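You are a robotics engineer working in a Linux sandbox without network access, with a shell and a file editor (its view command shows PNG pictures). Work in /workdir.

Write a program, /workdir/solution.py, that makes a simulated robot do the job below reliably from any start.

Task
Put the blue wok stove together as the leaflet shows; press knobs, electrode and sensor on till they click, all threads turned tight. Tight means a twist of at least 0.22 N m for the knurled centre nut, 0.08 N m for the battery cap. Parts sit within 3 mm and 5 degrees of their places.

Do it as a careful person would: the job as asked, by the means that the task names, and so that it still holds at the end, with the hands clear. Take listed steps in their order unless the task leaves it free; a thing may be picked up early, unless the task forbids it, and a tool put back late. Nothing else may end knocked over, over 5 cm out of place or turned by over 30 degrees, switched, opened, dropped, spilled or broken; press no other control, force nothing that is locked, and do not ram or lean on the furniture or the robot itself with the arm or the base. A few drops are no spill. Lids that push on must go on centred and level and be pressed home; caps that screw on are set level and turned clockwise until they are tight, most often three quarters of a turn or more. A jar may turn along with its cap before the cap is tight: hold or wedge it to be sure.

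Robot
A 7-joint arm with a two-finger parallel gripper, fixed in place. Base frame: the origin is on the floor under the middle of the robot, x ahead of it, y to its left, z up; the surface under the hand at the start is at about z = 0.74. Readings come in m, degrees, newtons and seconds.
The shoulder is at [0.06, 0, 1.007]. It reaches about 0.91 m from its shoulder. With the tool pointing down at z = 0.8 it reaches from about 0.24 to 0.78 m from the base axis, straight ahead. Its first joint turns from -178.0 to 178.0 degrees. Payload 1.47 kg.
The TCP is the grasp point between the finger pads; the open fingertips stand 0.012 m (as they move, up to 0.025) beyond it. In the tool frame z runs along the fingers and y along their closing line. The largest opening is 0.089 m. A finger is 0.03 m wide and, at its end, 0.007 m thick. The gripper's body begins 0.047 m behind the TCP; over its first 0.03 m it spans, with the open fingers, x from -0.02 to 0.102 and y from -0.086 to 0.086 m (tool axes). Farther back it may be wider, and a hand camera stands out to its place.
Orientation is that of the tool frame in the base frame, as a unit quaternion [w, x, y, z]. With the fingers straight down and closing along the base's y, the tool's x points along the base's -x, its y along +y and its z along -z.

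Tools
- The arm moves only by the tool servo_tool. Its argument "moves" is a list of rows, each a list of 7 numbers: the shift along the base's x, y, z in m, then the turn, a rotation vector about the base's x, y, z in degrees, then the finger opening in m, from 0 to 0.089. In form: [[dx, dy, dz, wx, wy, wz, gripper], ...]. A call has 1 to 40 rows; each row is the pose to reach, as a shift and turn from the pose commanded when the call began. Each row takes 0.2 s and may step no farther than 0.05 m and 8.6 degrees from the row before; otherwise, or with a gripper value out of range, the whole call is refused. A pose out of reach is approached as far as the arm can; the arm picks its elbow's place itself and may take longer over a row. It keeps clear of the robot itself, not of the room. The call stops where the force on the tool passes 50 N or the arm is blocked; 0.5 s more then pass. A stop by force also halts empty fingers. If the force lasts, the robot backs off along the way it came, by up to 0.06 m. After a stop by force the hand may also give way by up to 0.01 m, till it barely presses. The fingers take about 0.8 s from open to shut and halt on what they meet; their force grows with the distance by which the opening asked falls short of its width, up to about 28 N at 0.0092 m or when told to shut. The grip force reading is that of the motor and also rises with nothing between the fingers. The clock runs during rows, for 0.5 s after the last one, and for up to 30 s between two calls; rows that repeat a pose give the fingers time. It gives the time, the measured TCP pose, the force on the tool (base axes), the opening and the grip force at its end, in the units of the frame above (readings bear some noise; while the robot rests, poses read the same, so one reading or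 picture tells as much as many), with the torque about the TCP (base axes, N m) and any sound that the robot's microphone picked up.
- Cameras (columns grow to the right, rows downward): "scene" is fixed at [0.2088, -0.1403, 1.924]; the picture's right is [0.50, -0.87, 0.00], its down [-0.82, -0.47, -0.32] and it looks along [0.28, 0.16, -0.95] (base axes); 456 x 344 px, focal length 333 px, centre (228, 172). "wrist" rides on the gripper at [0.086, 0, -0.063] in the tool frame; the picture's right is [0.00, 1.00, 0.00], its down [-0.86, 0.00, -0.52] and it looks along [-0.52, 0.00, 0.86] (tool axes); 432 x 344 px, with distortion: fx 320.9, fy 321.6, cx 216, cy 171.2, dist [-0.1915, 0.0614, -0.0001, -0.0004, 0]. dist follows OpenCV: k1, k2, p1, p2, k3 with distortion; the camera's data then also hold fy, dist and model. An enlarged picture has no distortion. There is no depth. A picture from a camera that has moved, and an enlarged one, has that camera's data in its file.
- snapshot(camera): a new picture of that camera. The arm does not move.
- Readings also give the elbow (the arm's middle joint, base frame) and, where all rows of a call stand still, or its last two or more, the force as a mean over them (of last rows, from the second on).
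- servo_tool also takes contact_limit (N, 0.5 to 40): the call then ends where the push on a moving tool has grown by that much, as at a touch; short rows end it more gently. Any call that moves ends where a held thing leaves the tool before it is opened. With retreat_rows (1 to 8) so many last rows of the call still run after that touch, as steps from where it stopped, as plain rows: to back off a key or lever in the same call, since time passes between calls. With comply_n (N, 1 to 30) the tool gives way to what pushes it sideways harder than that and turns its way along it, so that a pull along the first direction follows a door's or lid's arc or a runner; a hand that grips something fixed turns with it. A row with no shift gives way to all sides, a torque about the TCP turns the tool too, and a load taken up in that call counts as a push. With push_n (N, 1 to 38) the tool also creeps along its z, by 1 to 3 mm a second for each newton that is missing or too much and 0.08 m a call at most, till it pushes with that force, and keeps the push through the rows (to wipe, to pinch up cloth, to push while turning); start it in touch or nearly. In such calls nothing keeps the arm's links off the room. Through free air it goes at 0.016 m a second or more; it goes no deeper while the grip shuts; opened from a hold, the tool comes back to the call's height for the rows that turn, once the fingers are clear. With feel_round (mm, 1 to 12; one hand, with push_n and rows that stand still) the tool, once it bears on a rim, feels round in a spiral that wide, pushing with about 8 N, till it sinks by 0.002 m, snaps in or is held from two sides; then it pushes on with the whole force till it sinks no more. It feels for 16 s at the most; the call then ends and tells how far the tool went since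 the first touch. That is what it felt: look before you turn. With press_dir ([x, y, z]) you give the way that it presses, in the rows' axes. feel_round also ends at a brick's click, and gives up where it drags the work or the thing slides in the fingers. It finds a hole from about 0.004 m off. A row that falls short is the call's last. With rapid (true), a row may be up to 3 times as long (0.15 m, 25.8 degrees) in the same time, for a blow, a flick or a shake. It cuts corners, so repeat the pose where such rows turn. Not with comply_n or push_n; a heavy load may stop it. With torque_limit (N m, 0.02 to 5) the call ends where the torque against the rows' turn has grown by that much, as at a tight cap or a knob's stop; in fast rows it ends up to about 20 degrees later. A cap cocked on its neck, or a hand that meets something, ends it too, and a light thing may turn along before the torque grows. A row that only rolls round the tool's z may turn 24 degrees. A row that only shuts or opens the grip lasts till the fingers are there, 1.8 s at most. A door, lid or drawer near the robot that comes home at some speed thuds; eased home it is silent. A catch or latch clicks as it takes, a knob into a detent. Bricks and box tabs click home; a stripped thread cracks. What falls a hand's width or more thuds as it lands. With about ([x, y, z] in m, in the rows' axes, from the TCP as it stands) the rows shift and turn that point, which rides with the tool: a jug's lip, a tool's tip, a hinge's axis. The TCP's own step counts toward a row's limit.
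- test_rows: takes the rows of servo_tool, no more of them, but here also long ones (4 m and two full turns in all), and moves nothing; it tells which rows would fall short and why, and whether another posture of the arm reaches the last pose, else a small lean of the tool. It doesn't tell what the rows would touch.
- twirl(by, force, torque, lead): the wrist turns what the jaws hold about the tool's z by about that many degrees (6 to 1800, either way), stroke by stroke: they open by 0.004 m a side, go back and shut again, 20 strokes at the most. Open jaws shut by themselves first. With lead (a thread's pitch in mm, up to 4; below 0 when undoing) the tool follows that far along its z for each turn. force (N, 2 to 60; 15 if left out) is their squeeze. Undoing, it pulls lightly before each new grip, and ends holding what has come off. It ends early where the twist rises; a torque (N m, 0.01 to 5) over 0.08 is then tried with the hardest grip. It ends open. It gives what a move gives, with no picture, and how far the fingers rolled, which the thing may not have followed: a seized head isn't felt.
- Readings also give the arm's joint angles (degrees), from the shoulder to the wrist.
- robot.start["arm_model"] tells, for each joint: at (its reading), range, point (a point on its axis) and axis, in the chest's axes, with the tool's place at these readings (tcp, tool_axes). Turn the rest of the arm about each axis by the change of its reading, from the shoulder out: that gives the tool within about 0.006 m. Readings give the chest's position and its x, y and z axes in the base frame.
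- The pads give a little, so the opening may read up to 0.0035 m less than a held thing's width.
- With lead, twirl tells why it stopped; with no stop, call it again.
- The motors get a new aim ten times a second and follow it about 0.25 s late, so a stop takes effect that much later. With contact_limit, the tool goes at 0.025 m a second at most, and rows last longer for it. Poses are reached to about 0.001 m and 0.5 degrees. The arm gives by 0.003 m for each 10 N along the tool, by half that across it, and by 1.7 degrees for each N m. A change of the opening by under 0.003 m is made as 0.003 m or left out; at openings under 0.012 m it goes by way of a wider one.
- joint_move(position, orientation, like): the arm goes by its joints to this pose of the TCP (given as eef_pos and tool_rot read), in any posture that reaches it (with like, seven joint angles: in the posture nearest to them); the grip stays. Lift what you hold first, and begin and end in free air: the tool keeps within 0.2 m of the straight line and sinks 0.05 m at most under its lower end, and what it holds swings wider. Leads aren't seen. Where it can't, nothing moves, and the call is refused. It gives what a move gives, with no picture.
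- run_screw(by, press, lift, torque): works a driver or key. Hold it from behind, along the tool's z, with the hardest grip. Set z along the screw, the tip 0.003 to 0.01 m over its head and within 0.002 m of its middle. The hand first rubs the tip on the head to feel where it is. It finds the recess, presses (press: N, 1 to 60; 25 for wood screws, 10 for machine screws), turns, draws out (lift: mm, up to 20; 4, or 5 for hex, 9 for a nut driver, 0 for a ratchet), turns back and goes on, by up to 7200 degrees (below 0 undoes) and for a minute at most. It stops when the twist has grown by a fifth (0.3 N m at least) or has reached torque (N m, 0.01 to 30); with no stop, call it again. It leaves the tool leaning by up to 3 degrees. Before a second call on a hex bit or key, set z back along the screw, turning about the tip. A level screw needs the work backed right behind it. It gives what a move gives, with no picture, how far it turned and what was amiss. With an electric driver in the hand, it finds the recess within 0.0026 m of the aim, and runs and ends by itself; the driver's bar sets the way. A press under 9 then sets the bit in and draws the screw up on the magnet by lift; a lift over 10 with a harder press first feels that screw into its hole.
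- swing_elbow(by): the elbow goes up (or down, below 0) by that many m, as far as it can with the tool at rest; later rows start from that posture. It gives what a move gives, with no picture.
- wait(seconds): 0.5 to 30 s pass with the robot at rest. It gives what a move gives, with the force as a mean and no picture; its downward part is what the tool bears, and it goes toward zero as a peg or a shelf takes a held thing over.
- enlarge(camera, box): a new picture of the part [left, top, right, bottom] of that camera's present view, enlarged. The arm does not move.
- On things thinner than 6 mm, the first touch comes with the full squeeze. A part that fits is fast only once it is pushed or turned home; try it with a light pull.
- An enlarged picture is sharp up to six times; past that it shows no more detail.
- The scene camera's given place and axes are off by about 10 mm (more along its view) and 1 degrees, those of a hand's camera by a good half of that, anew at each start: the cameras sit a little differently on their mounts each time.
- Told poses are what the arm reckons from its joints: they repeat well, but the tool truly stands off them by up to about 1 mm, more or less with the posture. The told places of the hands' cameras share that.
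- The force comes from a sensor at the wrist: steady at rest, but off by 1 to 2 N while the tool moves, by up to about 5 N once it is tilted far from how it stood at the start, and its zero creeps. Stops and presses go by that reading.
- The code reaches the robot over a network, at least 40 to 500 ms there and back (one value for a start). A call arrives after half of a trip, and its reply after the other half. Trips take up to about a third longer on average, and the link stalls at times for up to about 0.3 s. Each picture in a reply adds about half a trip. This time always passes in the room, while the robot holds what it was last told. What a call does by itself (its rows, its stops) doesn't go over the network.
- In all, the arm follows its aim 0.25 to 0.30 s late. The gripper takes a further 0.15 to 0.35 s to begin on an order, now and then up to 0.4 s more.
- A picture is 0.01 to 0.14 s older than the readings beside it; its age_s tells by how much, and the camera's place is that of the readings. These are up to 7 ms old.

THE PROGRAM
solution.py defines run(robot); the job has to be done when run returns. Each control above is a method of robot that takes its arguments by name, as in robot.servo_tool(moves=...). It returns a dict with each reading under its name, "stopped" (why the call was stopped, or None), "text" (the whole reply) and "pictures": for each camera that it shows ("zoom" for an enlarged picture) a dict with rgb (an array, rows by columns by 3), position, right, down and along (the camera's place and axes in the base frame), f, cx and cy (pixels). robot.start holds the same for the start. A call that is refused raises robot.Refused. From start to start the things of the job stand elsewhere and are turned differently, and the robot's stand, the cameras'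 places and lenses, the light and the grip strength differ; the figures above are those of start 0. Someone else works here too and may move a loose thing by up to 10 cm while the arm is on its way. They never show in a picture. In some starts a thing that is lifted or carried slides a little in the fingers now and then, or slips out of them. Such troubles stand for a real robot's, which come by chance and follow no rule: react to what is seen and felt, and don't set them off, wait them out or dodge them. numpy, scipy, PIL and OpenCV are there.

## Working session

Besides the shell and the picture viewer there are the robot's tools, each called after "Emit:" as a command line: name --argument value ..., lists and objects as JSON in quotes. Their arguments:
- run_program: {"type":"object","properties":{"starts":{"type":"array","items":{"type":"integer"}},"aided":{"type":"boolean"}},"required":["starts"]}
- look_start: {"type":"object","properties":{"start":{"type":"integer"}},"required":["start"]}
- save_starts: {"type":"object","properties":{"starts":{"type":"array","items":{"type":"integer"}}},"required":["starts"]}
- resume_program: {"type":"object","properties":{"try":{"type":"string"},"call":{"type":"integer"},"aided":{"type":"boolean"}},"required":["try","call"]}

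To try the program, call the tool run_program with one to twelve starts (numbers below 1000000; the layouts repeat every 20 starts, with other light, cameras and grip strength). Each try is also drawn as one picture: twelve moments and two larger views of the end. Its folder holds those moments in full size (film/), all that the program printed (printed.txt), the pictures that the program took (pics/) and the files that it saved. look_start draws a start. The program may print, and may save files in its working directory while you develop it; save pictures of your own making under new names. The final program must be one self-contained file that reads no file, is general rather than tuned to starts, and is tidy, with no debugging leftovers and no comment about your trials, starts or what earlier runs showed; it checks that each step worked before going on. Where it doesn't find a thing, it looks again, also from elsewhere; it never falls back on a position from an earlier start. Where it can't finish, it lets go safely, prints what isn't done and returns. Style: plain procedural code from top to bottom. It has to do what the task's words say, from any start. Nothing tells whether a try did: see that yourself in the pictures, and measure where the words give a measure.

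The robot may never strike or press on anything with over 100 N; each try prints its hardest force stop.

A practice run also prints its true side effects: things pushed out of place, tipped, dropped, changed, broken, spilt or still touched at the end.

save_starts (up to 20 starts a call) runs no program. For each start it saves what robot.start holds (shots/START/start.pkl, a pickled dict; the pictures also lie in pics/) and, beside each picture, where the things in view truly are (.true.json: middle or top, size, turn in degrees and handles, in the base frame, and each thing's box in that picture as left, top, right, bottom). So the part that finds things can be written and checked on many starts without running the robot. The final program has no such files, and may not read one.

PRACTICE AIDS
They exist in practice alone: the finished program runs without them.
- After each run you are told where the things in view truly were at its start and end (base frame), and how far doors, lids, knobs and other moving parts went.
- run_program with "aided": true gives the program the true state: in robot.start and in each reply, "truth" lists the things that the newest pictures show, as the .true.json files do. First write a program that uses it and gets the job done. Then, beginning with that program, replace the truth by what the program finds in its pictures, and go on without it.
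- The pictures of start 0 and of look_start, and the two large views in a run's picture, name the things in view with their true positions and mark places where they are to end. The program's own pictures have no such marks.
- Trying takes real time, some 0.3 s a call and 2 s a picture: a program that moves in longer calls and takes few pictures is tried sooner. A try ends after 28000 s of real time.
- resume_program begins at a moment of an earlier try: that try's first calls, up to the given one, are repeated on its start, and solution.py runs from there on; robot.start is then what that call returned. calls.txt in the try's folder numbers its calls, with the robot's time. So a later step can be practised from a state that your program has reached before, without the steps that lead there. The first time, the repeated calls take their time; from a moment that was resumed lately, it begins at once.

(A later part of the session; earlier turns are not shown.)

Emit:
run_program --starts '[116,117,118,119,120,121,122,130,143,145,147,149]' --aided true

```text
start 116: the program ran to its end; ended at 1389 s after 635 calls; force stops 0; side effects: none; picture: runs/031_start116/film.png
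truly, at the start (base frame, m): wok stove body middle [0.475, -0.275, 0.792], turned -135.0 degrees; drip pan middle [0.557, 0.008, 0.749], turned 112.0 degrees; air collar middle [0.358, -0.093, 0.749], turned -124.0 degrees; burner body middle [0.36, -0.469, 0.754], turned -164.0 degrees; large flame ring middle [0.713, 0.148, 0.753], turned -55.0 degrees; small flame ring middle [0.686, -0.223, 0.75], turned -129.0 degrees; burner cap middle [0.081, -0.635, 0.748], turned -128.0 degrees; wind shield middle [0.813, -0.108, 0.77], turned 154.0 degrees; igniter battery middle [0.287, -0.35, 0.765], turned 0.0 degrees; pan support middle [0.273, -0.543, 0.803], turned -48.0 degrees; pan support middle [0.219, -0.591, 0.803], turned -48.0 degrees; pan support middle [0.193, -0.615, 0.803], turned -48.0 degrees; knurled centre nut middle [0.214, -0.732, 0.75], turned 68.0 degrees; battery cap middle [0.337, -0.677, 0.757], turned 175.0 degrees; valve knob middle [0.005, -0.455, 0.751], turned -39.0 degrees; valve knob middle [0.058, -0.41, 0.751], turned 111.0 degrees
truly, at the end (base frame, m): wok stove body middle [0.475, -0.275, 0.792], turned -135.0 degrees; drip pan middle [0.494, -0.294, 0.795], turned 82.0 degrees; burner body middle [0.493, -0.293, 0.821], turned -147.0 degrees; large flame ring middle [0.494, -0.293, 0.832], turned -61.0 degrees; small flame ring middle [0.494, -0.294, 0.833], turned -94.0 degrees; burner cap middle [0.494, -0.294, 0.857], turned -73.0 degrees; wind shield middle [0.493, -0.294, 0.81], turned -171.0 degrees; pan support middle [0.59, -0.294, 0.831], turned 0.0 degrees; pan support middle [0.494, -0.39, 0.831], turned -90.0 degrees; pan support middle [0.493, -0.197, 0.831], turned 90.0 degrees; pan support middle [0.397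, -0.294, 0.831], turned -180.0 degrees; spark electrode middle [0.549, -0.238, 0.82], turned -5.0 degrees; flame sensor middle [0.439, -0.349, 0.82], turned 0.0 degrees; battery cap middle [0.323, -0.245, 0.821], turned -115.0 degrees; valve knob middle [0.444, -0.124, 0.797], turned -164.0 degrees; valve knob middle [0.365, -0.203, 0.797], turned 62.0 degrees
The stove is put together.

start 117: the program ran to its end; ended at 1404 s after 644 calls; force stops 0; side effects: none; picture: runs/031_start117/film.png
truly, at the start (base frame, m): wok stove body middle [0.527, 0.072, 0.792], turned -90.0 degrees; drip pan middle [0.408, 0.298, 0.749], turned -87.0 degrees; air collar middle [0.544, 0.238, 0.749], turned -35.0 degrees; burner body middle [0.689, -0.147, 0.754], turned 2.0 degrees; large flame ring middle [0.422, 0.498, 0.753], turned -91.0 degrees; small flame ring middle [0.723, 0.305, 0.75], turned 60.0 degrees; burner cap middle [0.527, -0.108, 0.748], turned -85.0 degrees; wind shield middle [0.69, 0.482, 0.77], turned 72.0 degrees; igniter battery middle [0.519, -0.209, 0.765], turned -60.0 degrees; pan support middle [0.622, -0.261, 0.803], turned -2.0 degrees; pan support middle [0.62, -0.297, 0.803], turned -2.0 degrees; pan support middle [0.619, -0.333, 0.803], turned -2.0 degrees; pan support middle [0.618, -0.369, 0.803], turned -2.0 degrees; knurled centre nut middle [0.576, -0.181, 0.75], turned 31.0 degrees; battery cap middle [0.838, -0.252, 0.757], turned -126.0 degrees; valve knob middle [0.45, -0.171, 0.751], turned 100.0 degrees
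truly, at the end (base frame, m): wok stove body middle [0.527, 0.072, 0.792], turned -90.0 degrees; drip pan middle [0.553, 0.073, 0.795], turned -111.0 degrees; burner body middle [0.553, 0.072, 0.821], turned 32.0 degrees; large flame ring middle [0.553, 0.072, 0.832], turned -80.0 degrees; small flame ring middle [0.554, 0.072, 0.833], turned -59.0 degrees; burner cap middle [0.553, 0.072, 0.857], turned -59.0 degrees; wind shield middle [0.554, 0.072, 0.81], turned 96.0 degrees; pan support middle [0.622, 0.14, 0.831], turned 45.0 degrees; pan support middle [0.621, 0.004, 0.831], turned -45.0 degrees; pan support middle [0.485, 0.14, 0.831], turned 135.0 degrees; pan support middle [0.485, 0.004, 0.831], turned -135.0 degrees; spark electrode middle [0.553, 0.15, 0.82], turned 25.0 degrees; flame sensor middle [0.553, -0.006, 0.82], turned -150.0 degrees; battery cap middle [0.398, -0.014, 0.821], turned -69.0 degrees; valve knob middle [0.398, 0.157, 0.797], turned 175.0 degrees; valve knob middle [0.398, 0.045, 0.797], turned -23.0 degrees
The stove is put together.

start 118: the program ran to its end; ended at 1252 s after 650 calls; force stops 0; side effects: none; picture: runs/031_start118/film.png
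truly, at the start (base frame, m): wok stove body middle [0.503, 0.083, 0.792], turned -88.0 degrees; drip pan middle [0.402, 0.313, 0.749], turned -92.0 degrees; air collar middle [0.513, 0.314, 0.749], turned -75.0 degrees; burner body middle [0.682, -0.132, 0.754], turned 178.0 degrees; large flame ring middle [0.379, 0.502, 0.753], turned -57.0 degrees; small flame ring middle [0.688, 0.264, 0.75], turned 102.0 degrees; burner cap middle [0.708, -0.333, 0.748], turned 148.0 degrees; wind shield middle [0.603, 0.503, 0.77], turned 178.0 degrees; igniter battery middle [0.432, -0.24, 0.765], turned -59.0 degrees; pan support middle [0.615, -0.251, 0.803], turned 0.0 degrees; pan support middle [0.615, -0.287, 0.803], turned 0.0 degrees; pan support middle [0.615, -0.323, 0.803], turned 0.0 degrees; pan support middle [0.615, -0.359, 0.803], turned 0.0 degrees; knurled centre nut middle [0.567, -0.092, 0.75], turned -97.0 degrees; battery cap middle [0.474, -0.362, 0.757], turned -91.0 degrees; valve knob middle [0.552, -0.167, 0.751], turned 155.0 degrees
truly, at the end (base frame, m): wok stove body middle [0.503, 0.083, 0.792], turned -88.0 degrees; drip pan middle [0.529, 0.084, 0.795], turned -115.0 degrees; burner body middle [0.529, 0.084, 0.821], turned -160.0 degrees; large flame ring middle [0.53, 0.084, 0.832], turned -102.0 degrees; small flame ring middle [0.53, 0.084, 0.833], turned 68.0 degrees; burner cap middle [0.53, 0.084, 0.857], turned 130.0 degrees; wind shield middle [0.531, 0.084, 0.81], turned 142.0 degrees; pan support middle [0.596, 0.154, 0.831], turned 46.0 degrees; pan support middle [0.599, 0.017, 0.831], turned -44.0 degrees; pan support middle [0.459, 0.15, 0.831], turned 136.0 degrees; pan support middle [0.463, 0.014, 0.831], turned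 -134.0 degrees; spark electrode middle [0.527, 0.162, 0.82], turned 36.0 degrees; flame sensor middle [0.532, 0.006, 0.82], turned -138.0 degrees; battery cap middle [0.377, -0.006, 0.821], turned -1.0 degrees; valve knob middle [0.375, 0.053, 0.797], turned -134.0 degrees; valve knob middle [0.374, 0.109, 0.797], turned 16.0 degrees
The stove is put together.

start 119: the program ran to its end; ended at 912 s after 514 calls; force stops 0; side effects: none; picture: runs/031_start119/film.png
truly, at the start (base frame, m): wok stove body middle [0.493, 0.095, 0.792], turned 86.0 degrees; drip pan middle [0.423, 0.366, 0.749], turned -19.0 degrees; air collar middle [0.563, 0.306, 0.749], turned -118.0 degrees; burner body middle [0.681, -0.162, 0.754], turned -99.0 degrees; large flame ring middle [0.402, 0.561, 0.753], turned -146.0 degrees; small flame ring middle [0.671, 0.27, 0.75], turned 98.0 degrees; burner cap middle [0.563, -0.091, 0.748], turned 79.0 degrees; wind shield middle [0.651, 0.481, 0.77], turned -168.0 degrees; igniter battery middle [0.74, -0.354, 0.765], turned 161.0 degrees; pan support middle [0.625, -0.262, 0.803], turned -2.0 degrees; pan support middle [0.623, -0.298, 0.803], turned -2.0 degrees; pan support middle [0.622, -0.334, 0.803], turned -2.0 degrees; pan support middle [0.621, -0.37, 0.803], turned -2.0 degrees; knurled centre nut middle [0.426, -0.075, 0.75], turned 138.0 degrees; spark electrode middle [0.379, -0.213, 0.776], turned -91.0 degrees; flame sensor middle [0.378, -0.263, 0.776], turned -91.0 degrees
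truly, at the end (base frame, m): wok stove body middle [0.493, 0.095, 0.792], turned 86.0 degrees; drip pan middle [0.467, 0.096, 0.795], turned -48.0 degrees; burner body middle [0.467, 0.098, 0.821], turned -73.0 degrees; large flame ring middle [0.468, 0.097, 0.832], turned 96.0 degrees; small flame ring middle [0.467, 0.097, 0.833], turned 19.0 degrees; burner cap middle [0.466, 0.097, 0.857], turned 109.0 degrees; wind shield middle [0.468, 0.096, 0.81], turned -122.0 degrees; pan support middle [0.394, 0.034, 0.831], turned -139.0 degrees; pan support middle [0.395, 0.29, 0.743], turned -71.0 degrees; pan support middle [0.622, -0.333, 0.803], turned -2.0 degrees; pan support middle [0.621, -0.369, 0.803], turned -2.0 degrees; spark electrode middle [0.462, 0.019, 0.82], turned 31.0 degrees; flame sensor middle [0.472, 0.175, 0.82], turned 37.0 degrees; battery cap middle [0.623, -0.47, 0.757], turned 0.0 degrees; valve knob middle [0.493, -0.131, 0.751], turned 132.0 degrees; valve knob middle [0.52, -0.207, 0.751], turned -20.0 degrees
Not done: support 2, support 3, support 4, battery, battery cap, knob 1, knob 2, knob 3

start 120: the program ran to its end; ended at 1229 s after 595 calls; force stops 0; side effects: none; picture: runs/031_start120/film.png
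truly, at the start (base frame, m): wok stove body middle [0.534, 0.03, 0.792], turned -90.0 degrees; drip pan middle [0.425, 0.277, 0.749], turned -9.0 degrees; air collar middle [0.546, 0.216, 0.749], turned -117.0 degrees; burner body middle [0.652, -0.185, 0.754], turned -91.0 degrees; large flame ring middle [0.417, 0.441, 0.753], turned 102.0 degrees; small flame ring middle [0.668, 0.218, 0.75], turned -83.0 degrees; burner cap middle [0.45, -0.138, 0.748], turned 16.0 degrees; wind shield middle [0.689, 0.395, 0.77], turned 23.0 degrees; igniter battery middle [0.553, -0.138, 0.765], turned -33.0 degrees; pan support middle [0.644, -0.34, 0.803], turned -15.0 degrees; pan support middle [0.635, -0.375, 0.803], turned -15.0 degrees; pan support middle [0.625, -0.409, 0.803], turned -15.0 degrees; pan support middle [0.616, -0.444, 0.803], turned -15.0 degrees; knurled centre nut middle [0.543, -0.247, 0.75], turned -177.0 degrees; battery cap middle [0.523, -0.339, 0.757], turned 107.0 degrees; valve knob middle [0.346, -0.223, 0.751], turned 158.0 degrees
truly, at the end (base frame, m): wok stove body middle [0.534, 0.03, 0.792], turned -90.0 degrees; drip pan middle [0.56, 0.03, 0.795], turned -29.0 degrees; burner body middle [0.56, 0.03, 0.821], turned -70.0 degrees; large flame ring middle [0.559, 0.03, 0.832], turned -13.0 degrees; small flame ring middle [0.56, 0.03, 0.833], turned -73.0 degrees; burner cap middle [0.56, 0.03, 0.857], turned 86.0 degrees; wind shield middle [0.56, 0.03, 0.81], turned -2.0 degrees; pan support middle [0.628, 0.098, 0.831], turned 45.0 degrees; pan support middle [0.628, -0.038, 0.831], turned -45.0 degrees; pan support middle [0.491, 0.098, 0.831], turned 135.0 degrees; pan support middle [0.492, -0.038, 0.831], turned -135.0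 degrees; spark electrode middle [0.56, 0.108, 0.82], turned 40.0 degrees; flame sensor middle [0.56, -0.048, 0.82], turned -135.0 degrees; battery cap middle [0.405, -0.056, 0.821], turned -172.0 degrees; valve knob middle [0.405, 0.115, 0.797], turned -111.0 degrees; valve knob middle [0.405, 0.003, 0.797], turned 158.0 degrees
The stove is put together.

start 121: the program ran to its end; ended at 1145 s after 601 calls; force stops 0; side effects: none; picture: runs/031_start121/film.png
truly, at the start (base frame, m): wok stove body middle [0.502, -0.011, 0.792], turned -89.0 degrees; drip pan middle [0.414, 0.239, 0.749], turned -100.0 degrees; air collar middle [0.583, 0.144, 0.749], turned -2.0 degrees; burner body middle [0.563, -0.237, 0.754], turned -75.0 degrees; large flame ring middle [0.416, 0.408, 0.753], turned -91.0 degrees; small flame ring middle [0.71, 0.167, 0.75], turned -104.0 degrees; burner cap middle [0.567, -0.475, 0.748], turned -67.0 degrees; wind shield middle [0.617, 0.33, 0.77], turned -90.0 degrees; igniter battery middle [0.586, -0.39, 0.765], turned 166.0 degrees; pan support middle [0.759, -0.366, 0.803], turned -28.0 degrees; pan support middle [0.742, -0.398, 0.803], turned -28.0 degrees; pan support middle [0.725, -0.43, 0.803], turned -28.0 degrees; pan support middle [0.708, -0.462, 0.803], turned -28.0 degrees; knurled centre nut middle [0.355, -0.34, 0.75], turned -165.0 degrees; spark electrode middle [0.419, -0.323, 0.776], turned -77.0 degrees; flame sensor middle [0.431, -0.372, 0.776], turned -77.0 degrees
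truly, at the end (base frame, m): wok stove body middle [0.502, -0.011, 0.792], turned -89.0 degrees; drip pan middle [0.528, -0.011, 0.795], turned -105.0 degrees; burner body middle [0.528, -0.01, 0.821], turned -50.0 degrees; large flame ring middle [0.529, -0.01, 0.832], turned 141.0 degrees; small flame ring middle [0.528, -0.01, 0.833], turned -92.0 degrees; burner cap middle [0.528, -0.01, 0.857], turned -21.0 degrees; wind shield middle [0.528, -0.01, 0.81], turned -136.0 degrees; pan support middle [0.595, 0.059, 0.831], turned 46.0 degrees; pan support middle [0.598, -0.078, 0.831], turned -44.0 degrees; pan support middle [0.459, 0.057, 0.831], turned 136.0 degrees; pan support middle [0.461, -0.08, 0.831], turned -134.0 degrees; spark electrode middle [0.527, 0.068, 0.82], turned 56.0 degrees; flame sensor middle [0.53, -0.088, 0.82], turned -119.0 degrees; battery cap middle [0.375, -0.099, 0.821], turned 74.0 degrees; valve knob middle [0.372, 0.072, 0.797], turned 122.0 degrees; valve knob middle [0.373, 0.016, 0.797], turned 75.0 degrees
The stove is put together.

start 122: the program ran to its end; ended at 1218 s after 592 calls; force stops 0; side effects: none; picture: runs/031_start122/film.png
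truly, at the start (base frame, m): wok stove body middle [0.45, -0.35, 0.792], turned -139.0 degrees; drip pan middle [0.512, -0.09, 0.749], turned -141.0 degrees; air collar middle [0.649, -0.3, 0.749], turned 51.0 degrees; burner body middle [0.347, -0.573, 0.754], turned -136.0 degrees; large flame ring middle [0.688, 0.072, 0.753], turned 36.0 degrees; small flame ring middle [0.593, -0.227, 0.75], turned -141.0 degrees; burner cap middle [0.128, -0.535, 0.748], turned 72.0 degrees; wind shield middle [0.757, -0.146, 0.77], turned 54.0 degrees; igniter battery middle [0.115, -0.644, 0.765], turned -47.0 degrees; pan support middle [0.319, -0.68, 0.803], turned -45.0 degrees; pan support middle [0.294, -0.705, 0.803], turned -45.0 degrees; pan support middle [0.268, -0.731, 0.803], turned -45.0 degrees; pan support middle [0.242, -0.756, 0.803], turned -45.0 degrees; knurled centre nut middle [0.034, -0.578, 0.75], turned 23.0 degrees; spark electrode middle [0.214, -0.385, 0.776], turned -134.0 degrees; flame sensor middle [0.18, -0.421, 0.776], turned -134.0 degrees
truly, at the end (base frame, m): wok stove body middle [0.45, -0.35, 0.792], turned -139.0 degrees; drip pan middle [0.467, -0.37, 0.795], turned -161.0 degrees; burner body middle [0.468, -0.37, 0.821], turned -112.0 degrees; large flame ring middle [0.468, -0.37, 0.832], turned 38.0 degrees; small flame ring middle [0.467, -0.37, 0.833], turned -140.0 degrees; burner cap middle [0.467, -0.371, 0.857], turned 113.0 degrees; wind shield middle [0.466, -0.37, 0.81], turned 4.0 degrees; pan support middle [0.564, -0.377, 0.831], turned -4.0 degrees; pan support middle [0.46, -0.466, 0.831], turned -94.0 degrees; pan support middle [0.474, -0.274, 0.831], turned 86.0 degrees; pan support middle [0.371,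 -0.362, 0.831], turned 176.0 degrees; spark electrode middle [0.526, -0.319, 0.82], turned -25.0 degrees; flame sensor middle [0.408, -0.421, 0.82], turned 160.0 degrees; battery cap middle [0.301, -0.309, 0.821], turned 22.0 degrees; valve knob middle [0.431, -0.197, 0.797], turned 23.0 degrees; valve knob middle [0.346, -0.27, 0.797], turned -173.0 degrees
The stove is put together.

start 130: the program ran to its end; ended at 1219 s after 594 calls; force stops 0; side effects: none; picture: runs/031_start130/film.png
truly, at the start (base frame, m): wok stove body middle [0.478, 0.135, 0.792], turned -91.0 degrees; drip pan middle [0.425, 0.374, 0.749], turned -112.0 degrees; air collar middle [0.342, 0.494, 0.749], turned 2.0 degrees; burner body middle [0.536, -0.076, 0.754], turned -92.0 degrees; large flame ring middle [0.387, 0.635, 0.753], turned -86.0 degrees; small flame ring middle [0.606, 0.317, 0.75], turned -42.0 degrees; burner cap middle [0.399, -0.031, 0.748], turned 17.0 degrees; wind shield middle [0.718, 0.52, 0.77], turned -136.0 degrees; pan support middle [0.693, -0.202, 0.803], turned -22.0 degrees; pan support middle [0.679, -0.235, 0.803], turned -22.0 degrees; pan support middle [0.665, -0.268, 0.803], turned -22.0 degrees; pan support middle [0.652, -0.302, 0.803], turned -22.0 degrees; knurled centre nut middle [0.418, -0.287, 0.75], turned -164.0 degrees; battery cap middle [0.296, -0.053, 0.757], turned 115.0 degrees; valve knob middle [0.428, -0.12, 0.751], turned 160.0 degrees; valve knob middle [0.385, -0.191, 0.751], turned -167.0 degrees
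truly, at the end (base frame, m): wok stove body middle [0.478, 0.135, 0.792], turned -91.0 degrees; drip pan middle [0.504, 0.134, 0.795], turned -139.0 degrees; burner body middle [0.505, 0.134, 0.821], turned -63.0 degrees; large flame ring middle [0.505, 0.135, 0.832], turned -142.0 degrees; small flame ring middle [0.506, 0.135, 0.833], turned 1.0 degrees; burner cap middle [0.504, 0.134, 0.857], turned 102.0 degrees; wind shield middle [0.505, 0.134, 0.81], turned -92.0 degrees; pan support middle [0.435, 0.067, 0.831], turned -136.0 degrees; pan support middle [0.572, 0.065, 0.831], turned -46.0 degrees; pan support middle [0.574, 0.201, 0.831], turned 44.0 degrees; pan support middle [0.438, 0.204, 0.831], turned 134.0 degrees; spark electrode middle [0.506, 0.212, 0.82], turned 4.0 degrees; flame sensor middle [0.503, 0.056, 0.82], turned 9.0 degrees; battery cap middle [0.348, 0.051, 0.821], turned 176.0 degrees; valve knob middle [0.351, 0.222, 0.797], turned -126.0 degrees; valve knob middle [0.35, 0.166, 0.797], turned 172.0 degrees
The stove is put together.

start 143: the program ran to its end; ended at 1149 s after 614 calls; force stops 0; side effects: none; picture: runs/031_start143/film.png
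truly, at the start (base frame, m): wok stove body middle [0.524, 0.022, 0.792], turned -91.0 degrees; drip pan middle [0.426, 0.228, 0.749], turned -90.0 degrees; air collar middle [0.536, 0.182, 0.749], turned -29.0 degrees; burner body middle [0.602, -0.19, 0.754], turned -79.0 degrees; large flame ring middle [0.399, 0.415, 0.753], turned 73.0 degrees; small flame ring middle [0.745, 0.196, 0.75], turned -65.0 degrees; burner cap middle [0.793, -0.224, 0.748], turned 2.0 degrees; wind shield middle [0.635, 0.384, 0.77], turned 161.0 degrees; igniter battery middle [0.743, -0.274, 0.765], turned -174.0 degrees; pan support middle [0.618, -0.294, 0.803], turned -2.0 degrees; pan support middle [0.617, -0.33, 0.803], turned -2.0 degrees; pan support middle [0.616, -0.366, 0.803], turned -2.0 degrees; pan support middle [0.614, -0.402, 0.803], turned -2.0 degrees; knurled centre nut middle [0.367, -0.155, 0.75], turned 8.0 degrees; spark electrode middle [0.488, -0.28, 0.776], turned -99.0 degrees; flame sensor middle [0.48, -0.33, 0.776], turned -99.0 degrees
truly, at the end (base frame, m): wok stove body middle [0.524, 0.022, 0.792], turned -91.0 degrees; drip pan middle [0.55, 0.022, 0.795], turned -105.0 degrees; burner body middle [0.55, 0.022, 0.821], turned -56.0 degrees; large flame ring middle [0.55, 0.023, 0.832], turned 32.0 degrees; small flame ring middle [0.55, 0.022, 0.833], turned -57.0 degrees; burner cap middle [0.55, 0.022, 0.857], turned 11.0 degrees; wind shield middle [0.55, 0.023, 0.81], turned 110.0 degrees; pan support middle [0.62, 0.089, 0.831], turned 44.0 degrees; pan support middle [0.617, -0.048, 0.831], turned -46.0 degrees; pan support middle [0.484, 0.092, 0.831], turned 134.0 degrees; pan support middle [0.48, -0.045, 0.831], turned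 -136.0 degrees; spark electrode middle [0.552, 0.1, 0.82], turned 24.0 degrees; flame sensor middle [0.549, -0.056, 0.82], turned -151.0 degrees; battery cap middle [0.394, -0.061, 0.821], turned 106.0 degrees; valve knob middle [0.397, 0.11, 0.797], turned 75.0 degrees; valve knob middle [0.396, 0.054, 0.797], turned 48.0 degrees
The stove is put together.

start 145: the program ran to its end; ended at 1265 s after 606 calls; force stops 0; side effects: none; picture: runs/031_start145/film.png
truly, at the start (base frame, m): wok stove body middle [0.484, 0.03, 0.792], turned -90.0 degrees; drip pan middle [0.363, 0.255, 0.749], turned -87.0 degrees; air collar middle [0.492, 0.243, 0.749], turned 53.0 degrees; burner body middle [0.564, -0.192, 0.754], turned -166.0 degrees; large flame ring middle [0.352, 0.486, 0.753], turned 96.0 degrees; small flame ring middle [0.558, 0.259, 0.75], turned 92.0 degrees; burner cap middle [0.44, -0.153, 0.748], turned -173.0 degrees; wind shield middle [0.601, 0.478, 0.77], turned 120.0 degrees; igniter battery middle [0.773, -0.303, 0.765], turned 152.0 degrees; pan support middle [0.546, -0.355, 0.803], turned -8.0 degrees; pan support middle [0.541, -0.391, 0.803], turned -8.0 degrees; pan support middle [0.536, -0.426, 0.803], turned -8.0 degrees; pan support middle [0.531, -0.462, 0.803], turned -8.0 degrees; knurled centre nut middle [0.407, -0.422, 0.75], turned 28.0 degrees; spark electrode middle [0.4, -0.265, 0.776], turned -90.0 degrees; battery cap middle [0.503, -0.526, 0.757], turned 25.0 degrees
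truly, at the end (base frame, m): wok stove body middle [0.484, 0.03, 0.792], turned -90.0 degrees; drip pan middle [0.51, 0.03, 0.795], turned -113.0 degrees; burner body middle [0.51, 0.03, 0.821], turned -142.0 degrees; large flame ring middle [0.51, 0.031, 0.832], turned 110.0 degrees; small flame ring middle [0.51, 0.03, 0.833], turned 142.0 degrees; burner cap middle [0.51, 0.03, 0.857], turned -153.0 degrees; wind shield middle [0.509, 0.031, 0.81], turned 75.0 degrees; pan support middle [0.578, 0.099, 0.831], turned 45.0 degrees; pan support middle [0.578, -0.038, 0.831], turned -45.0 degrees; pan support middle [0.442, 0.098, 0.831], turned 135.0 degrees; pan support middle [0.442, -0.038, 0.831], turned -135.0 degrees; spark electrode middle [0.51, 0.108, 0.82], turned 41.0 degrees; flame sensor middle [0.51, -0.048, 0.82], turned -135.0 degrees; battery cap middle [0.355, -0.056, 0.821], turned 122.0 degrees; valve knob middle [0.355, 0.003, 0.797], turned 113.0 degrees; valve knob middle [0.355, 0.059, 0.797], turned 156.0 degrees
The stove is put together.

start 147: the program ran to its end; ended at 1113 s after 589 calls; force stops 0; side effects: none; picture: runs/031_start147/film.png
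truly, at the start (base frame, m): wok stove body middle [0.455, 0.032, 0.792], turned -89.0 degrees; drip pan middle [0.344, 0.257, 0.749], turned -102.0 degrees; air collar middle [0.52, 0.2, 0.749], turned 27.0 degrees; burner body middle [0.552, -0.195, 0.754], turned -78.0 degrees; large flame ring middle [0.357, 0.502, 0.753], turned -164.0 degrees; small flame ring middle [0.664, 0.215, 0.75], turned 6.0 degrees; burner cap middle [0.446, -0.413, 0.748], turned -136.0 degrees; wind shield middle [0.557, 0.417, 0.77], turned -96.0 degrees; igniter battery middle [0.712, -0.352, 0.765], turned -124.0 degrees; pan support middle [0.555, -0.35, 0.803], turned 18.0 degrees; pan support middle [0.566, -0.384, 0.803], turned 18.0 degrees; pan support middle [0.577, -0.418, 0.803], turned 18.0 degrees; pan support middle [0.589, -0.453, 0.803], turned 18.0 degrees; knurled centre nut middle [0.377, -0.435, 0.75], turned 126.0 degrees; spark electrode middle [0.421, -0.219, 0.776], turned -94.0 degrees; flame sensor middle [0.417, -0.269, 0.776], turned -94.0 degrees
truly, at the end (base frame, m): wok stove body middle [0.455, 0.032, 0.792], turned -89.0 degrees; drip pan middle [0.48, 0.033, 0.795], turned -125.0 degrees; burner body middle [0.48, 0.033, 0.821], turned -53.0 degrees; large flame ring middle [0.481, 0.032, 0.832], turned 107.0 degrees; small flame ring middle [0.481, 0.032, 0.833], turned -124.0 degrees; burner cap middle [0.48, 0.032, 0.857], turned -30.0 degrees; wind shield middle [0.48, 0.033, 0.81], turned -149.0 degrees; pan support middle [0.548, 0.102, 0.831], turned 46.0 degrees; pan support middle [0.55, -0.035, 0.831], turned -44.0 degrees; pan support middle [0.411, 0.099, 0.831], turned 136.0 degrees; pan support middle [0.414, -0.037, 0.831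], turned -134.0 degrees; spark electrode middle [0.479, 0.11, 0.82], turned 26.0 degrees; flame sensor middle [0.482, -0.046, 0.82], turned -144.0 degrees; battery cap middle [0.327, -0.057, 0.821], turned -176.0 degrees; valve knob middle [0.326, 0.002, 0.797], turned 133.0 degrees; valve knob middle [0.324, 0.114, 0.797], turned 56.0 degrees
The stove is put together.

start 149: the program ran to its end; ended at 1150 s after 601 calls; force stops 0; side effects: none; picture: runs/031_start149/film.png
truly, at the start (base frame, m): wok stove body middle [0.525, 0.074, 0.792], turned -89.0 degrees; drip pan middle [0.415, 0.311, 0.749], turned -82.0 degrees; air collar middle [0.66, 0.241, 0.749], turned 76.0 degrees; burner body middle [0.662, -0.135, 0.754], turned -2.0 degrees; large flame ring middle [0.434, 0.479, 0.753], turned 108.0 degrees; small flame ring middle [0.574, 0.249, 0.75], turned 109.0 degrees; burner cap middle [0.496, -0.171, 0.748], turned 51.0 degrees; wind shield middle [0.673, 0.454, 0.77], turned -19.0 degrees; pan support middle [0.663, -0.282, 0.803], turned 11.0 degrees; pan support middle [0.67, -0.317, 0.803], turned 11.0 degrees; pan support middle [0.677, -0.353, 0.803], turned 11.0 degrees; pan support middle [0.684, -0.388, 0.803], turned 11.0 degrees; knurled centre nut middle [0.398, -0.403, 0.75], turned -66.0 degrees; spark electrode middle [0.552, -0.264, 0.776], turned -88.0 degrees; flame sensor middle [0.554, -0.313, 0.776], turned -88.0 degrees; battery cap middle [0.526, -0.443, 0.757], turned 79.0 degrees
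truly, at the end (base frame, m): wok stove body middle [0.525, 0.074, 0.792], turned -89.0 degrees; drip pan middle [0.55, 0.074, 0.795], turned -107.0 degrees; burner body middle [0.551, 0.075, 0.821], turned 23.0 degrees; large flame ring middle [0.551, 0.074, 0.832], turned 80.0 degrees; small flame ring middle [0.551, 0.075, 0.833], turned 89.0 degrees; burner cap middle [0.551, 0.075, 0.857], turned 82.0 degrees; wind shield middle [0.551, 0.075, 0.81], turned 17.0 degrees; pan support middle [0.619, 0.144, 0.831], turned 45.0 degrees; pan support middle [0.62, 0.007, 0.831], turned -44.0 degrees; pan support middle [0.482, 0.142, 0.831], turned 136.0 degrees; pan support middle [0.483, 0.006, 0.831], turned -135.0 degrees; spark electrode middle [0.55, 0.153, 0.82], turned 50.0 degrees; flame sensor middle [0.552, -0.003, 0.82], turned 36.0 degrees; battery cap middle [0.397, -0.013, 0.821], turned 179.0 degrees; valve knob middle [0.396, 0.046, 0.797], turned 46.0 degrees; valve knob middle [0.396, 0.102, 0.797], turned -118.0 degrees
The stove is put together.
```

```bash
cd /workdir && awk '/== support 1/{p=1} p' runs/031_start119/trace.txt | cut -c1-330 | head -70; grep -n -E "^(8[0-9][0-9]|7[5-9][0-9])" runs/031_start119/replies.txt | cut -c1-240 | head -70
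```

```text
== support 1 671.4
  plan support 1 [0.0, 0.0, 0.0, 203.0, 36.0, 9.0, 12.7] 6.7
   travel at 197 20
  side [ 0.03 -0.28 -0.18] 1.1 0.84 TRUE [ 0.9  -0.14 -0.17] tilt 0 z [12, 115]
   travel at 197 15
  hover [-0.    0.94  0.18] 0.75 TRUE [ 0.87 -1.03 -0.18] tilt 0 z [12, 115]
  down [ 0.33 -0.23  0.92  0.2   0.18 -0.1 ] [-0.3  0.4  0. ]
  shut 6.0 [-0.1 -0.8  0. ]
   travel at 259 22
  stove [0.06 0.23 0.03] 0.44 3.08
  lowered [-1.  0.  0.] [0.63 0.17] -0.1 [-1.5 -1.   0.7]
   travel at 225 15
  stove [-0.14  0.11 -0.01] 0.52 1.41
  ended [ 0.38  0.56 -0.09] 0.8 0.77 TRUE [ 0.73  0.29 -0.26] tilt 0 z [40, 143]
== support 2 719.1
  plan support 2 [0.0, 0.0, 0.0, 206.0, 283.0, 9.0, 11.4] 5.8
   travel at 224 13
  side [-0.04  0.3  -0.17] 1.1 0.79 TRUE [ 0.05  0.26 -0.18] tilt 0 z [12, 115]
   travel at 197 15
  hover [-0.    0.42  0.21] 0.75 TRUE [ 0.04 -0.1  -0.18] tilt 0 z [12, 115]
  down [-0.45  0.19  0.99  0.07 -0.09 -0.11] [-0.4  0.3 -0.3]
  shut 6.0 [-0.9 -0.3 -0.1]
   travel at 274 22
  stove [0.17 0.24 0.  ] 0.46 3.02
  lowered [-1.  0.  0.] [-0.15  0.75] 32.3 [-0.8  0.3  0.5]
  lowered [-4.  0.  0.] [0.3  0.64] 32.1 [-1.1  1.1  0.2]
  lowered [2. 0. 0.] [0.38 0.64] 6.8 [-0.5  0.2  0.4]
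   travel at 225 15
  stove [-0.28 -0.04  0.03] 0.49 1.76
  ended [ 1.37 -1.77 -1.  ] 3.2 0.7 TRUE [ 1.07 -0.66  0.65] tilt 4 z [37, 145]
  plan support 2 [0.0, 0.0, 0.0, 106.0, 103.0, 10.3, 11.4] 5.7
   travel at 226 16
  hover [-0.   -0.02 -0.08] 0.81 TRUE [ 1.07 -0.66  0.65] tilt 4 z [37, 145]
  down [ 0.28  0.3  -0.22 -0.02  0.   -0.13] [-0.4  0.4  0. ]
  shut 6.0 [-0.6  0.1  0.1]
   travel at 199 1
   INTERRUPTED [ 4.81  0.21  0.12  0.39 -3.58 -0.06] 0.0
  LOST support 2 [391.14 183.96 842.13] [(array([394.,  34.,  91.]), 'tilt', 0), (array([411., 234.,  72.]), 'tilt', 82), (array([ 622., -333.,   63.]), 'tilt', 0), (array([ 621., -369.,   63.]), 'tilt', 0)]
  found support 2 [ 635.3  -302.78   -3.52] 0.0
  found support 2 [ 596.58 -368.29  178.2 ] 0.4
  plan support 2 [0.0, 0.0, 0.0, 212.0, 103.0, 6.6, 11.4] 6.4
   travel at 421 11
  side [-4.47  0.44 -0.38] 1.3 0.06 TRUE [12.15 -0.63  0.03] tilt 0 z [12, 115]
  LOST support 2 [ 590.96 -367.86  752.01] [(array([394.,  34.,  91.]), 'tilt', 0), (array([395., 290.,   3.]), 'tilt', 90), (array([ 622., -333.,   63.]), 'tilt', 0), (array([ 621., -369.,   63.]), 'tilt', 0)]
  found support 2 [ 590.42 -332.24  178.28] 0.3
  plan support 2 [0.0, 0.0, 0.0, 210.0, 103.0, 6.7, 11.4] 6.4
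   travel at 421 12
  side [-3.63  1.55 -0.85] 2.9 0.05 TRUE [18.47 -1.8   0.5 ] tilt 0 z [12, 115]
  LOST support 2 [ 584.34 -329.83  752.03] [(array([394.,  34.,  91.]), 'tilt', 0), (array([395., 290.,   3.]), 'tilt', 90), (array([ 622., -333.,   63.]), 'tilt', 0), (array([ 621., -369.,   63.]), 'tilt', 0)]
  found support 2 [ 592.92 -332.22  178.9 ] 0.34
  plan support 2 [0.0, 0.0, 0.0, 211.0, 103.0, 6.3, 11.4] 6.5
   travel at 421 12
  side [-1.06  0.3  -0.71] 2.3 0.07 TRUE [13.39 -0.76  0.36] tilt 0 z [12, 115]
  LOST support 2 [ 589.82 -331.82  752.  ] [(array([394.,  34.,  91.]), 'tilt', 0), (array([395., 290.,   3.]), 'tilt', 90), (array([ 622., -333.,   63.]), 'tilt', 0), (array([ 621., -369.,   63.]), 'tilt', 0)]
  found support 2 [ 593.17 -332.43  178.89] 0.36
  plan support 2 [0.0, 0.0, 0.0, 211.0, 103.0, 6.5, 11.4] 6.4
   travel at 422 12
  side [ 3.97  0.65 -0.05] 0.2 0.06 TRUE [ 8.11 -0.9  -0.3 ] tilt 0 z [12, 115]
  LOST support 2 [ 597.   -331.69  752.  ] [(array([394.,  34.,  91.]), 'tilt', 0), (array([395., 290.,   3.]), 'tilt', 90), (array([ 622., -333.,   63.]), 'tilt', 0), (array([ 621., -369.,   63.]), 'tilt', 0)]
  found support 2 [ 592.76 -366.78  175.33] 0.32
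  plan support 2 [0.0, 0.0, 0.0, 210.0, 103.0, 4.8, 11.4] 7.6
   travel at 421 13
  side [-5.74 -1.15  0.48] 1.7 0.05 TRUE [17.28  0.29 -0.83] tilt 0 z [12, 115]
  LOST support 2 [ 588.56 -368.14  752.  ] [(array([394.,  34.,  91.]), 'tilt', 0), (array([395., 290.,   3.]), 'tilt', 90), (array([ 622., -333.,   63.]), 'tilt', 0), (array([ 621., -369.,   63.]), 'tilt', 0)]
  found support 2 [ 590.33 -332.12  178.63] 0.28
  plan support 2 [0.0, 0.0, 0.0, 210.0, 103.0, 6.4, 11.4] 6.5
   travel at 421 12
  side [-3.62  0.9  -0.8 ] 2.6 0.04 TRUE [18.54 -1.38  0.45] tilt 0 z [12, 115]
  LOST support 2 [ 584.41 -331.04  752.01] [(array([394.,  34.,  91.]), 'tilt', 0), (array([395., 290.,   3.]), 'tilt', 90), (array([ 622., -333.,   63.]), 'tilt', 0), (array([ 621., -369.,   63.]), 'tilt', 0)]
  found support 2 [ 593.18 -332.32  178.63] 0.38
289:750.8 move_exactly<lower<put_on_stove<fit_part [396.4 176.4 193.5] -49 [-0.8, 0.9, -0.9] [-0.04, -0.06, 0.01] 6.0 
290:751.8 move_exactly<lower<put_on_stove<fit_part [396.7 176.6 193. ] -49 [-0.4, 0.3, -1.0] [-0.05, -0.07, 0.01] 6.0 
291:755.5 lower<put_on_stove<fit_part [397.5 177.1 168.7] -49 [-0.5, 0.4, 0.1] [-0.09, -0.03, 0.01] 6.0 stopped in row 16: the force on the tool changed by as much as was asked; the commanded pose now lies on the r
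292:756.9 lower<put_on_stove<fit_part [397.3 176.9 168.7] -49 [-0.8, 0.3, 0.5] [-0.06, -0.01, 0.0] 6.0 stopped in row 4: the force on the tool changed by as much as was asked; the commanded pose now lies on the ro
293:758.8 lower<put_on_stove<fit_part [397.  176.6 196.4] -49 [-0.3, 0.1, -1.1] [-0.01, -0.07, 0.01] 6.0 
294:759.8 move_exactly<lower<put_on_stove<fit_part [398.  174.9 192.5] -49 [-1.9, 2.0, -2.0] [0.16, 0.05, 0.0] 6.0 
295:760.9 move_exactly<lower<put_on_stove<fit_part [398.7 174.4 193.9] -49 [-2.8, 2.5, -1.7] [0.21, 0.12, 0.0] 6.0 
296:761.9 move_exactly<lower<put_on_stove<fit_part [398.5 174.3 193.9] -49 [-2.2, 3.0, -0.8] [0.23, 0.11, 0.0] 6.0 
297:765.8 lower<put_on_stove<fit_part [399.6 174.7 168.6] -49 [-0.3, 0.8, -0.9] [0.03, -0.05, 0.01] 6.0 stopped in row 16: the force on the tool changed by as much as was asked; the commanded pose now lies on the r
298:767.0 lower<put_on_stove<fit_part [398.9 174.9 168.5] -49 [-1.1, 1.1, 0.2] [0.02, -0.03, 0.0] 6.0 stopped in row 3: the force on the tool changed by as much as was asked; the commanded pose now lies on the ro
299:768.9 lower<put_on_stove<fit_part [398.5 174.3 196.8] -49 [-1.3, 1.3, -1.3] [0.05, 0.01, 0.0] 6.0 
300:769.9 move_exactly<lower<put_on_stove<fit_part [395.2 178.  193.1] -48 [-0.3, 0.2, -1.2] [-0.04, -0.06, 0.01] 6.0 
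301:771.0 move_exactly<lower<put_on_stove<fit_part [394.9 179.3 193.2] -49 [-0.4, 0.2, -1.2] [-0.02, -0.08, 0.01] 6.0 
302:772.1 move_exactly<lower<put_on_stove<fit_part [394.3 178.2 193.6] -49 [-0.6, 0.6, -1.5] [-0.1, -0.1, 0.0] 6.0 
303:778.4 lower<put_on_stove<fit_part [394.9 179.6 143.2] -49 [-0.5, 0.1, 0.2] [-0.01, -0.07, 0.01] 6.0 stopped in row 28: the force on the tool changed by as much as was asked; the commanded pose now lies on the r
304:779.7 lower<put_on_stove<fit_part [394.9 179.5 143.2] -49 [-0.5, 0.2, 0.4] [-0.01, -0.04, 0.01] 6.0 stopped in row 4: the force on the tool changed by as much as was asked; the commanded pose now lies on the ro
305:780.9 set_opening<let_go<fasten<fit_part [394.9 179.5 143.2] -49 [-0.3, 0.2, -0.1] [-0.03, -0.06, 0.02] 12.0 
306:782.8 let_go<fasten<fit_part [394.5 178.8 198.6] -49 [-0.5, 0.2, -0.2] [-0.04, -0.08, 0.01] 12.0 
307:786.9 travel<go_beside<sits_right<fasten [427.6 192.  225.7] -139 [-0.8, 0.3, -0.3] [-0.04, -0.13, 0.0] 12.0 
308:793.0 travel<take_hold<grasp<fit_part [398.8 174.2 191.6] -229 [-0.4, 0.2, -0.2] [-0.04, -0.06, 0.01] 20.0 
309:794.2 move_exactly<take_hold<grasp<fit_part [398.9 173.9 171.5] -229 [-0.5, 0.4, 0.1] [-0.07, -0.08, 0.0] 20.0 
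310:795.3 move_exactly<take_hold<grasp<fit_part [399.  173.9 171.7] -229 [-0.4, 0.4, 0.0] [-0.06, -0.07, 0.0] 20.0 
311:796.3 move_exactly<take_hold<grasp<fit_part [399.  173.9 171.7] -229 [-0.4, 0.3, 0.0] [-0.04, -0.07, 0.01] 20.0 
312:798.8 take_hold<grasp<fit_part [398.9 173.4 136.3] -229 [-0.4, 0.4, 0.0] [-0.06, -0.08, 0.01] 20.0 
313:800.2 set_opening<take_hold<grasp<fit_part [398.6 173.4 136.4] -229 [-0.6, 0.1, 0.1] [-0.09, -0.05, 0.01] 6.0 
314:802.3 comes_free<fit_part<<genexpr> [398.5 173.8 171.6] -229 [-0.3, 0.2, -1.4] [-0.04, -0.07, 0.0] 6.0 
315:803.5 travel<carry<put_on_stove<fit_part [398.9 174.  198.5] -229 [-0.4, 0.1, 0.2] [-0.01, -0.07, 0.0] 0.0 
316:805.3 rise_clear<locate<fit_part<<genexpr> [398.6 173.  329.1] -229 [-0.6, 0.0, -0.6] [0.0, -0.08, 0.0] 87.6 
317:807.3 swing<from_above<shots_over<locate<fit_part [355.4 164.7 420.9] -151 [-1.0, 1.1, 0.6] [-0.17, -0.07, -0.13] 87.6 
318:810.5 swing<from_above<shots_over<locate<fit_part [ 412.8 -323.6  421. ] -223 [0.0, 0.6, 0.1] [-0.08, 0.01, 0.0] 87.6 
319:816.6 travel<go_beside<take_hold<grasp [ 611.8 -400.9  197.4] 88 [-0.4, 0.5, 0.1] [-0.06, -0.06, 0.01] 19.6 
320:819.6 rise_clear<locate<fit_part<<genexpr> [ 576.7 -377.   330.5] 88 [-0.4, 0.5, 0.2] [-0.08, -0.07, 0.01] 88.0 
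321:821.8 swing<from_above<shots_over<locate<fit_part [ 518.8 -317.6  421.4] -215 [-0.3, 0.6, 0.3] [-0.08, -0.02, 0.0] 87.6 
322:828.2 travel<go_beside<take_hold<grasp [ 605.9 -365.8  197. ] 88 [-0.3, 0.2, -0.2] [-0.03, -0.05, 0.01] 20.0 
323:831.1 rise_clear<locate<fit_part<<genexpr> [ 593.2 -356.8  330.6] 88 [0.1, 0.5, 0.7] [-0.06, 0.01, 0.02] 87.6 
324:833.4 swing<from_above<shots_over<locate<fit_part [ 532.8 -297.1  420.9] -212 [-0.4, 0.5, 0.6] [-0.07, 0.0, 0.01] 87.6 
325:839.8 travel<go_beside<take_hold<grasp [ 608.8 -366.   197.6] 89 [-0.3, 0.3, -0.1] [-0.04, -0.05, 0.01] 20.0 
326:842.7 rise_clear<locate<fit_part<<genexpr> [ 590.9 -353.7  329.6] 89 [-0.4, 0.7, -0.3] [-0.09, -0.06, 0.02] 87.6 
327:844.9 swing<from_above<shots_over<locate<fit_part [ 533.  -296.4  421.2] -212 [-0.4, 0.6, 0.3] [-0.1, -0.02, -0.01] 87.6 
328:851.3 travel<go_beside<take_hold<grasp [ 609.2 -365.2  196.7] 89 [-0.1, 0.2, -0.1] [-0.02, -0.03, 0.01] 20.4 
329:854.9 rise_clear<locate<fit_part<<genexpr> [ 594.  -354.7  329.8] 89 [-0.3, 0.3, -0.1] [-0.05, -0.06, 0.01] 88.0 
330:857.9 swing<from_above<shots_over<locate<fit_part [ 535.2 -293.4  421.2] -212 [0.0, 0.6, 0.3] [-0.09, 0.02, -0.01] 88.0 
331:864.4 travel<go_beside<take_hold<grasp [ 606.5 -401.2  196.5] 85 [-0.3, 0.4, 0.0] [-0.07, -0.05, 0.01] 20.0 
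332:867.3 rise_clear<locate<fit_part<<genexpr> [ 573.8 -377.7  329.6] 85 [-0.2, 0.4, -0.6] [-0.06, -0.02, 0.01] 88.4 
333:869.4 swing<from_above<shots_over<locate<fit_part [ 518.6 -319.4  421.4] -215 [0.3, 0.9, 0.6] [-0.12, 0.08, -0.03] 88.4 
334:875.8 travel<go_beside<take_hold<grasp [ 605.4 -365.4  196.8] 89 [0.0, 0.4, 0.0] [-0.06, -0.02, 0.02] 20.0 
335:879.4 rise_clear<locate<fit_part<<genexpr> [ 593.1 -355.8  328.9] 89 [-0.1, 0.5, 0.0] [-0.07, -0.04, 0.01] 88.0 
336:882.4 swing<from_above<shots_over<locate<fit_part [ 532.4 -297.7  421.1] -213 [0.1, 0.8, 0.5] [-0.1, 0.05, -0.03] 88.0 
337:889.0 travel<go_beside<take_hold<grasp [ 609.  -366.1  197.3] 89 [-0.3, 0.3, 0.1] [-0.05, -0.05, 0.02] 19.6 
338:892.0 rise_clear<locate<fit_part<<genexpr> [ 593.9 -356.1  330.7] 89 [-0.3, 0.6, 0.5] [-0.08, -0.04, 0.01] 87.6 
339:894.2 swing<from_above<shots_over<locate<fit_part [ 534.2 -295.7  420.9] -212 [0.0, 0.6, 0.2] [-0.09, 0.02, -0.01] 87.6 
```

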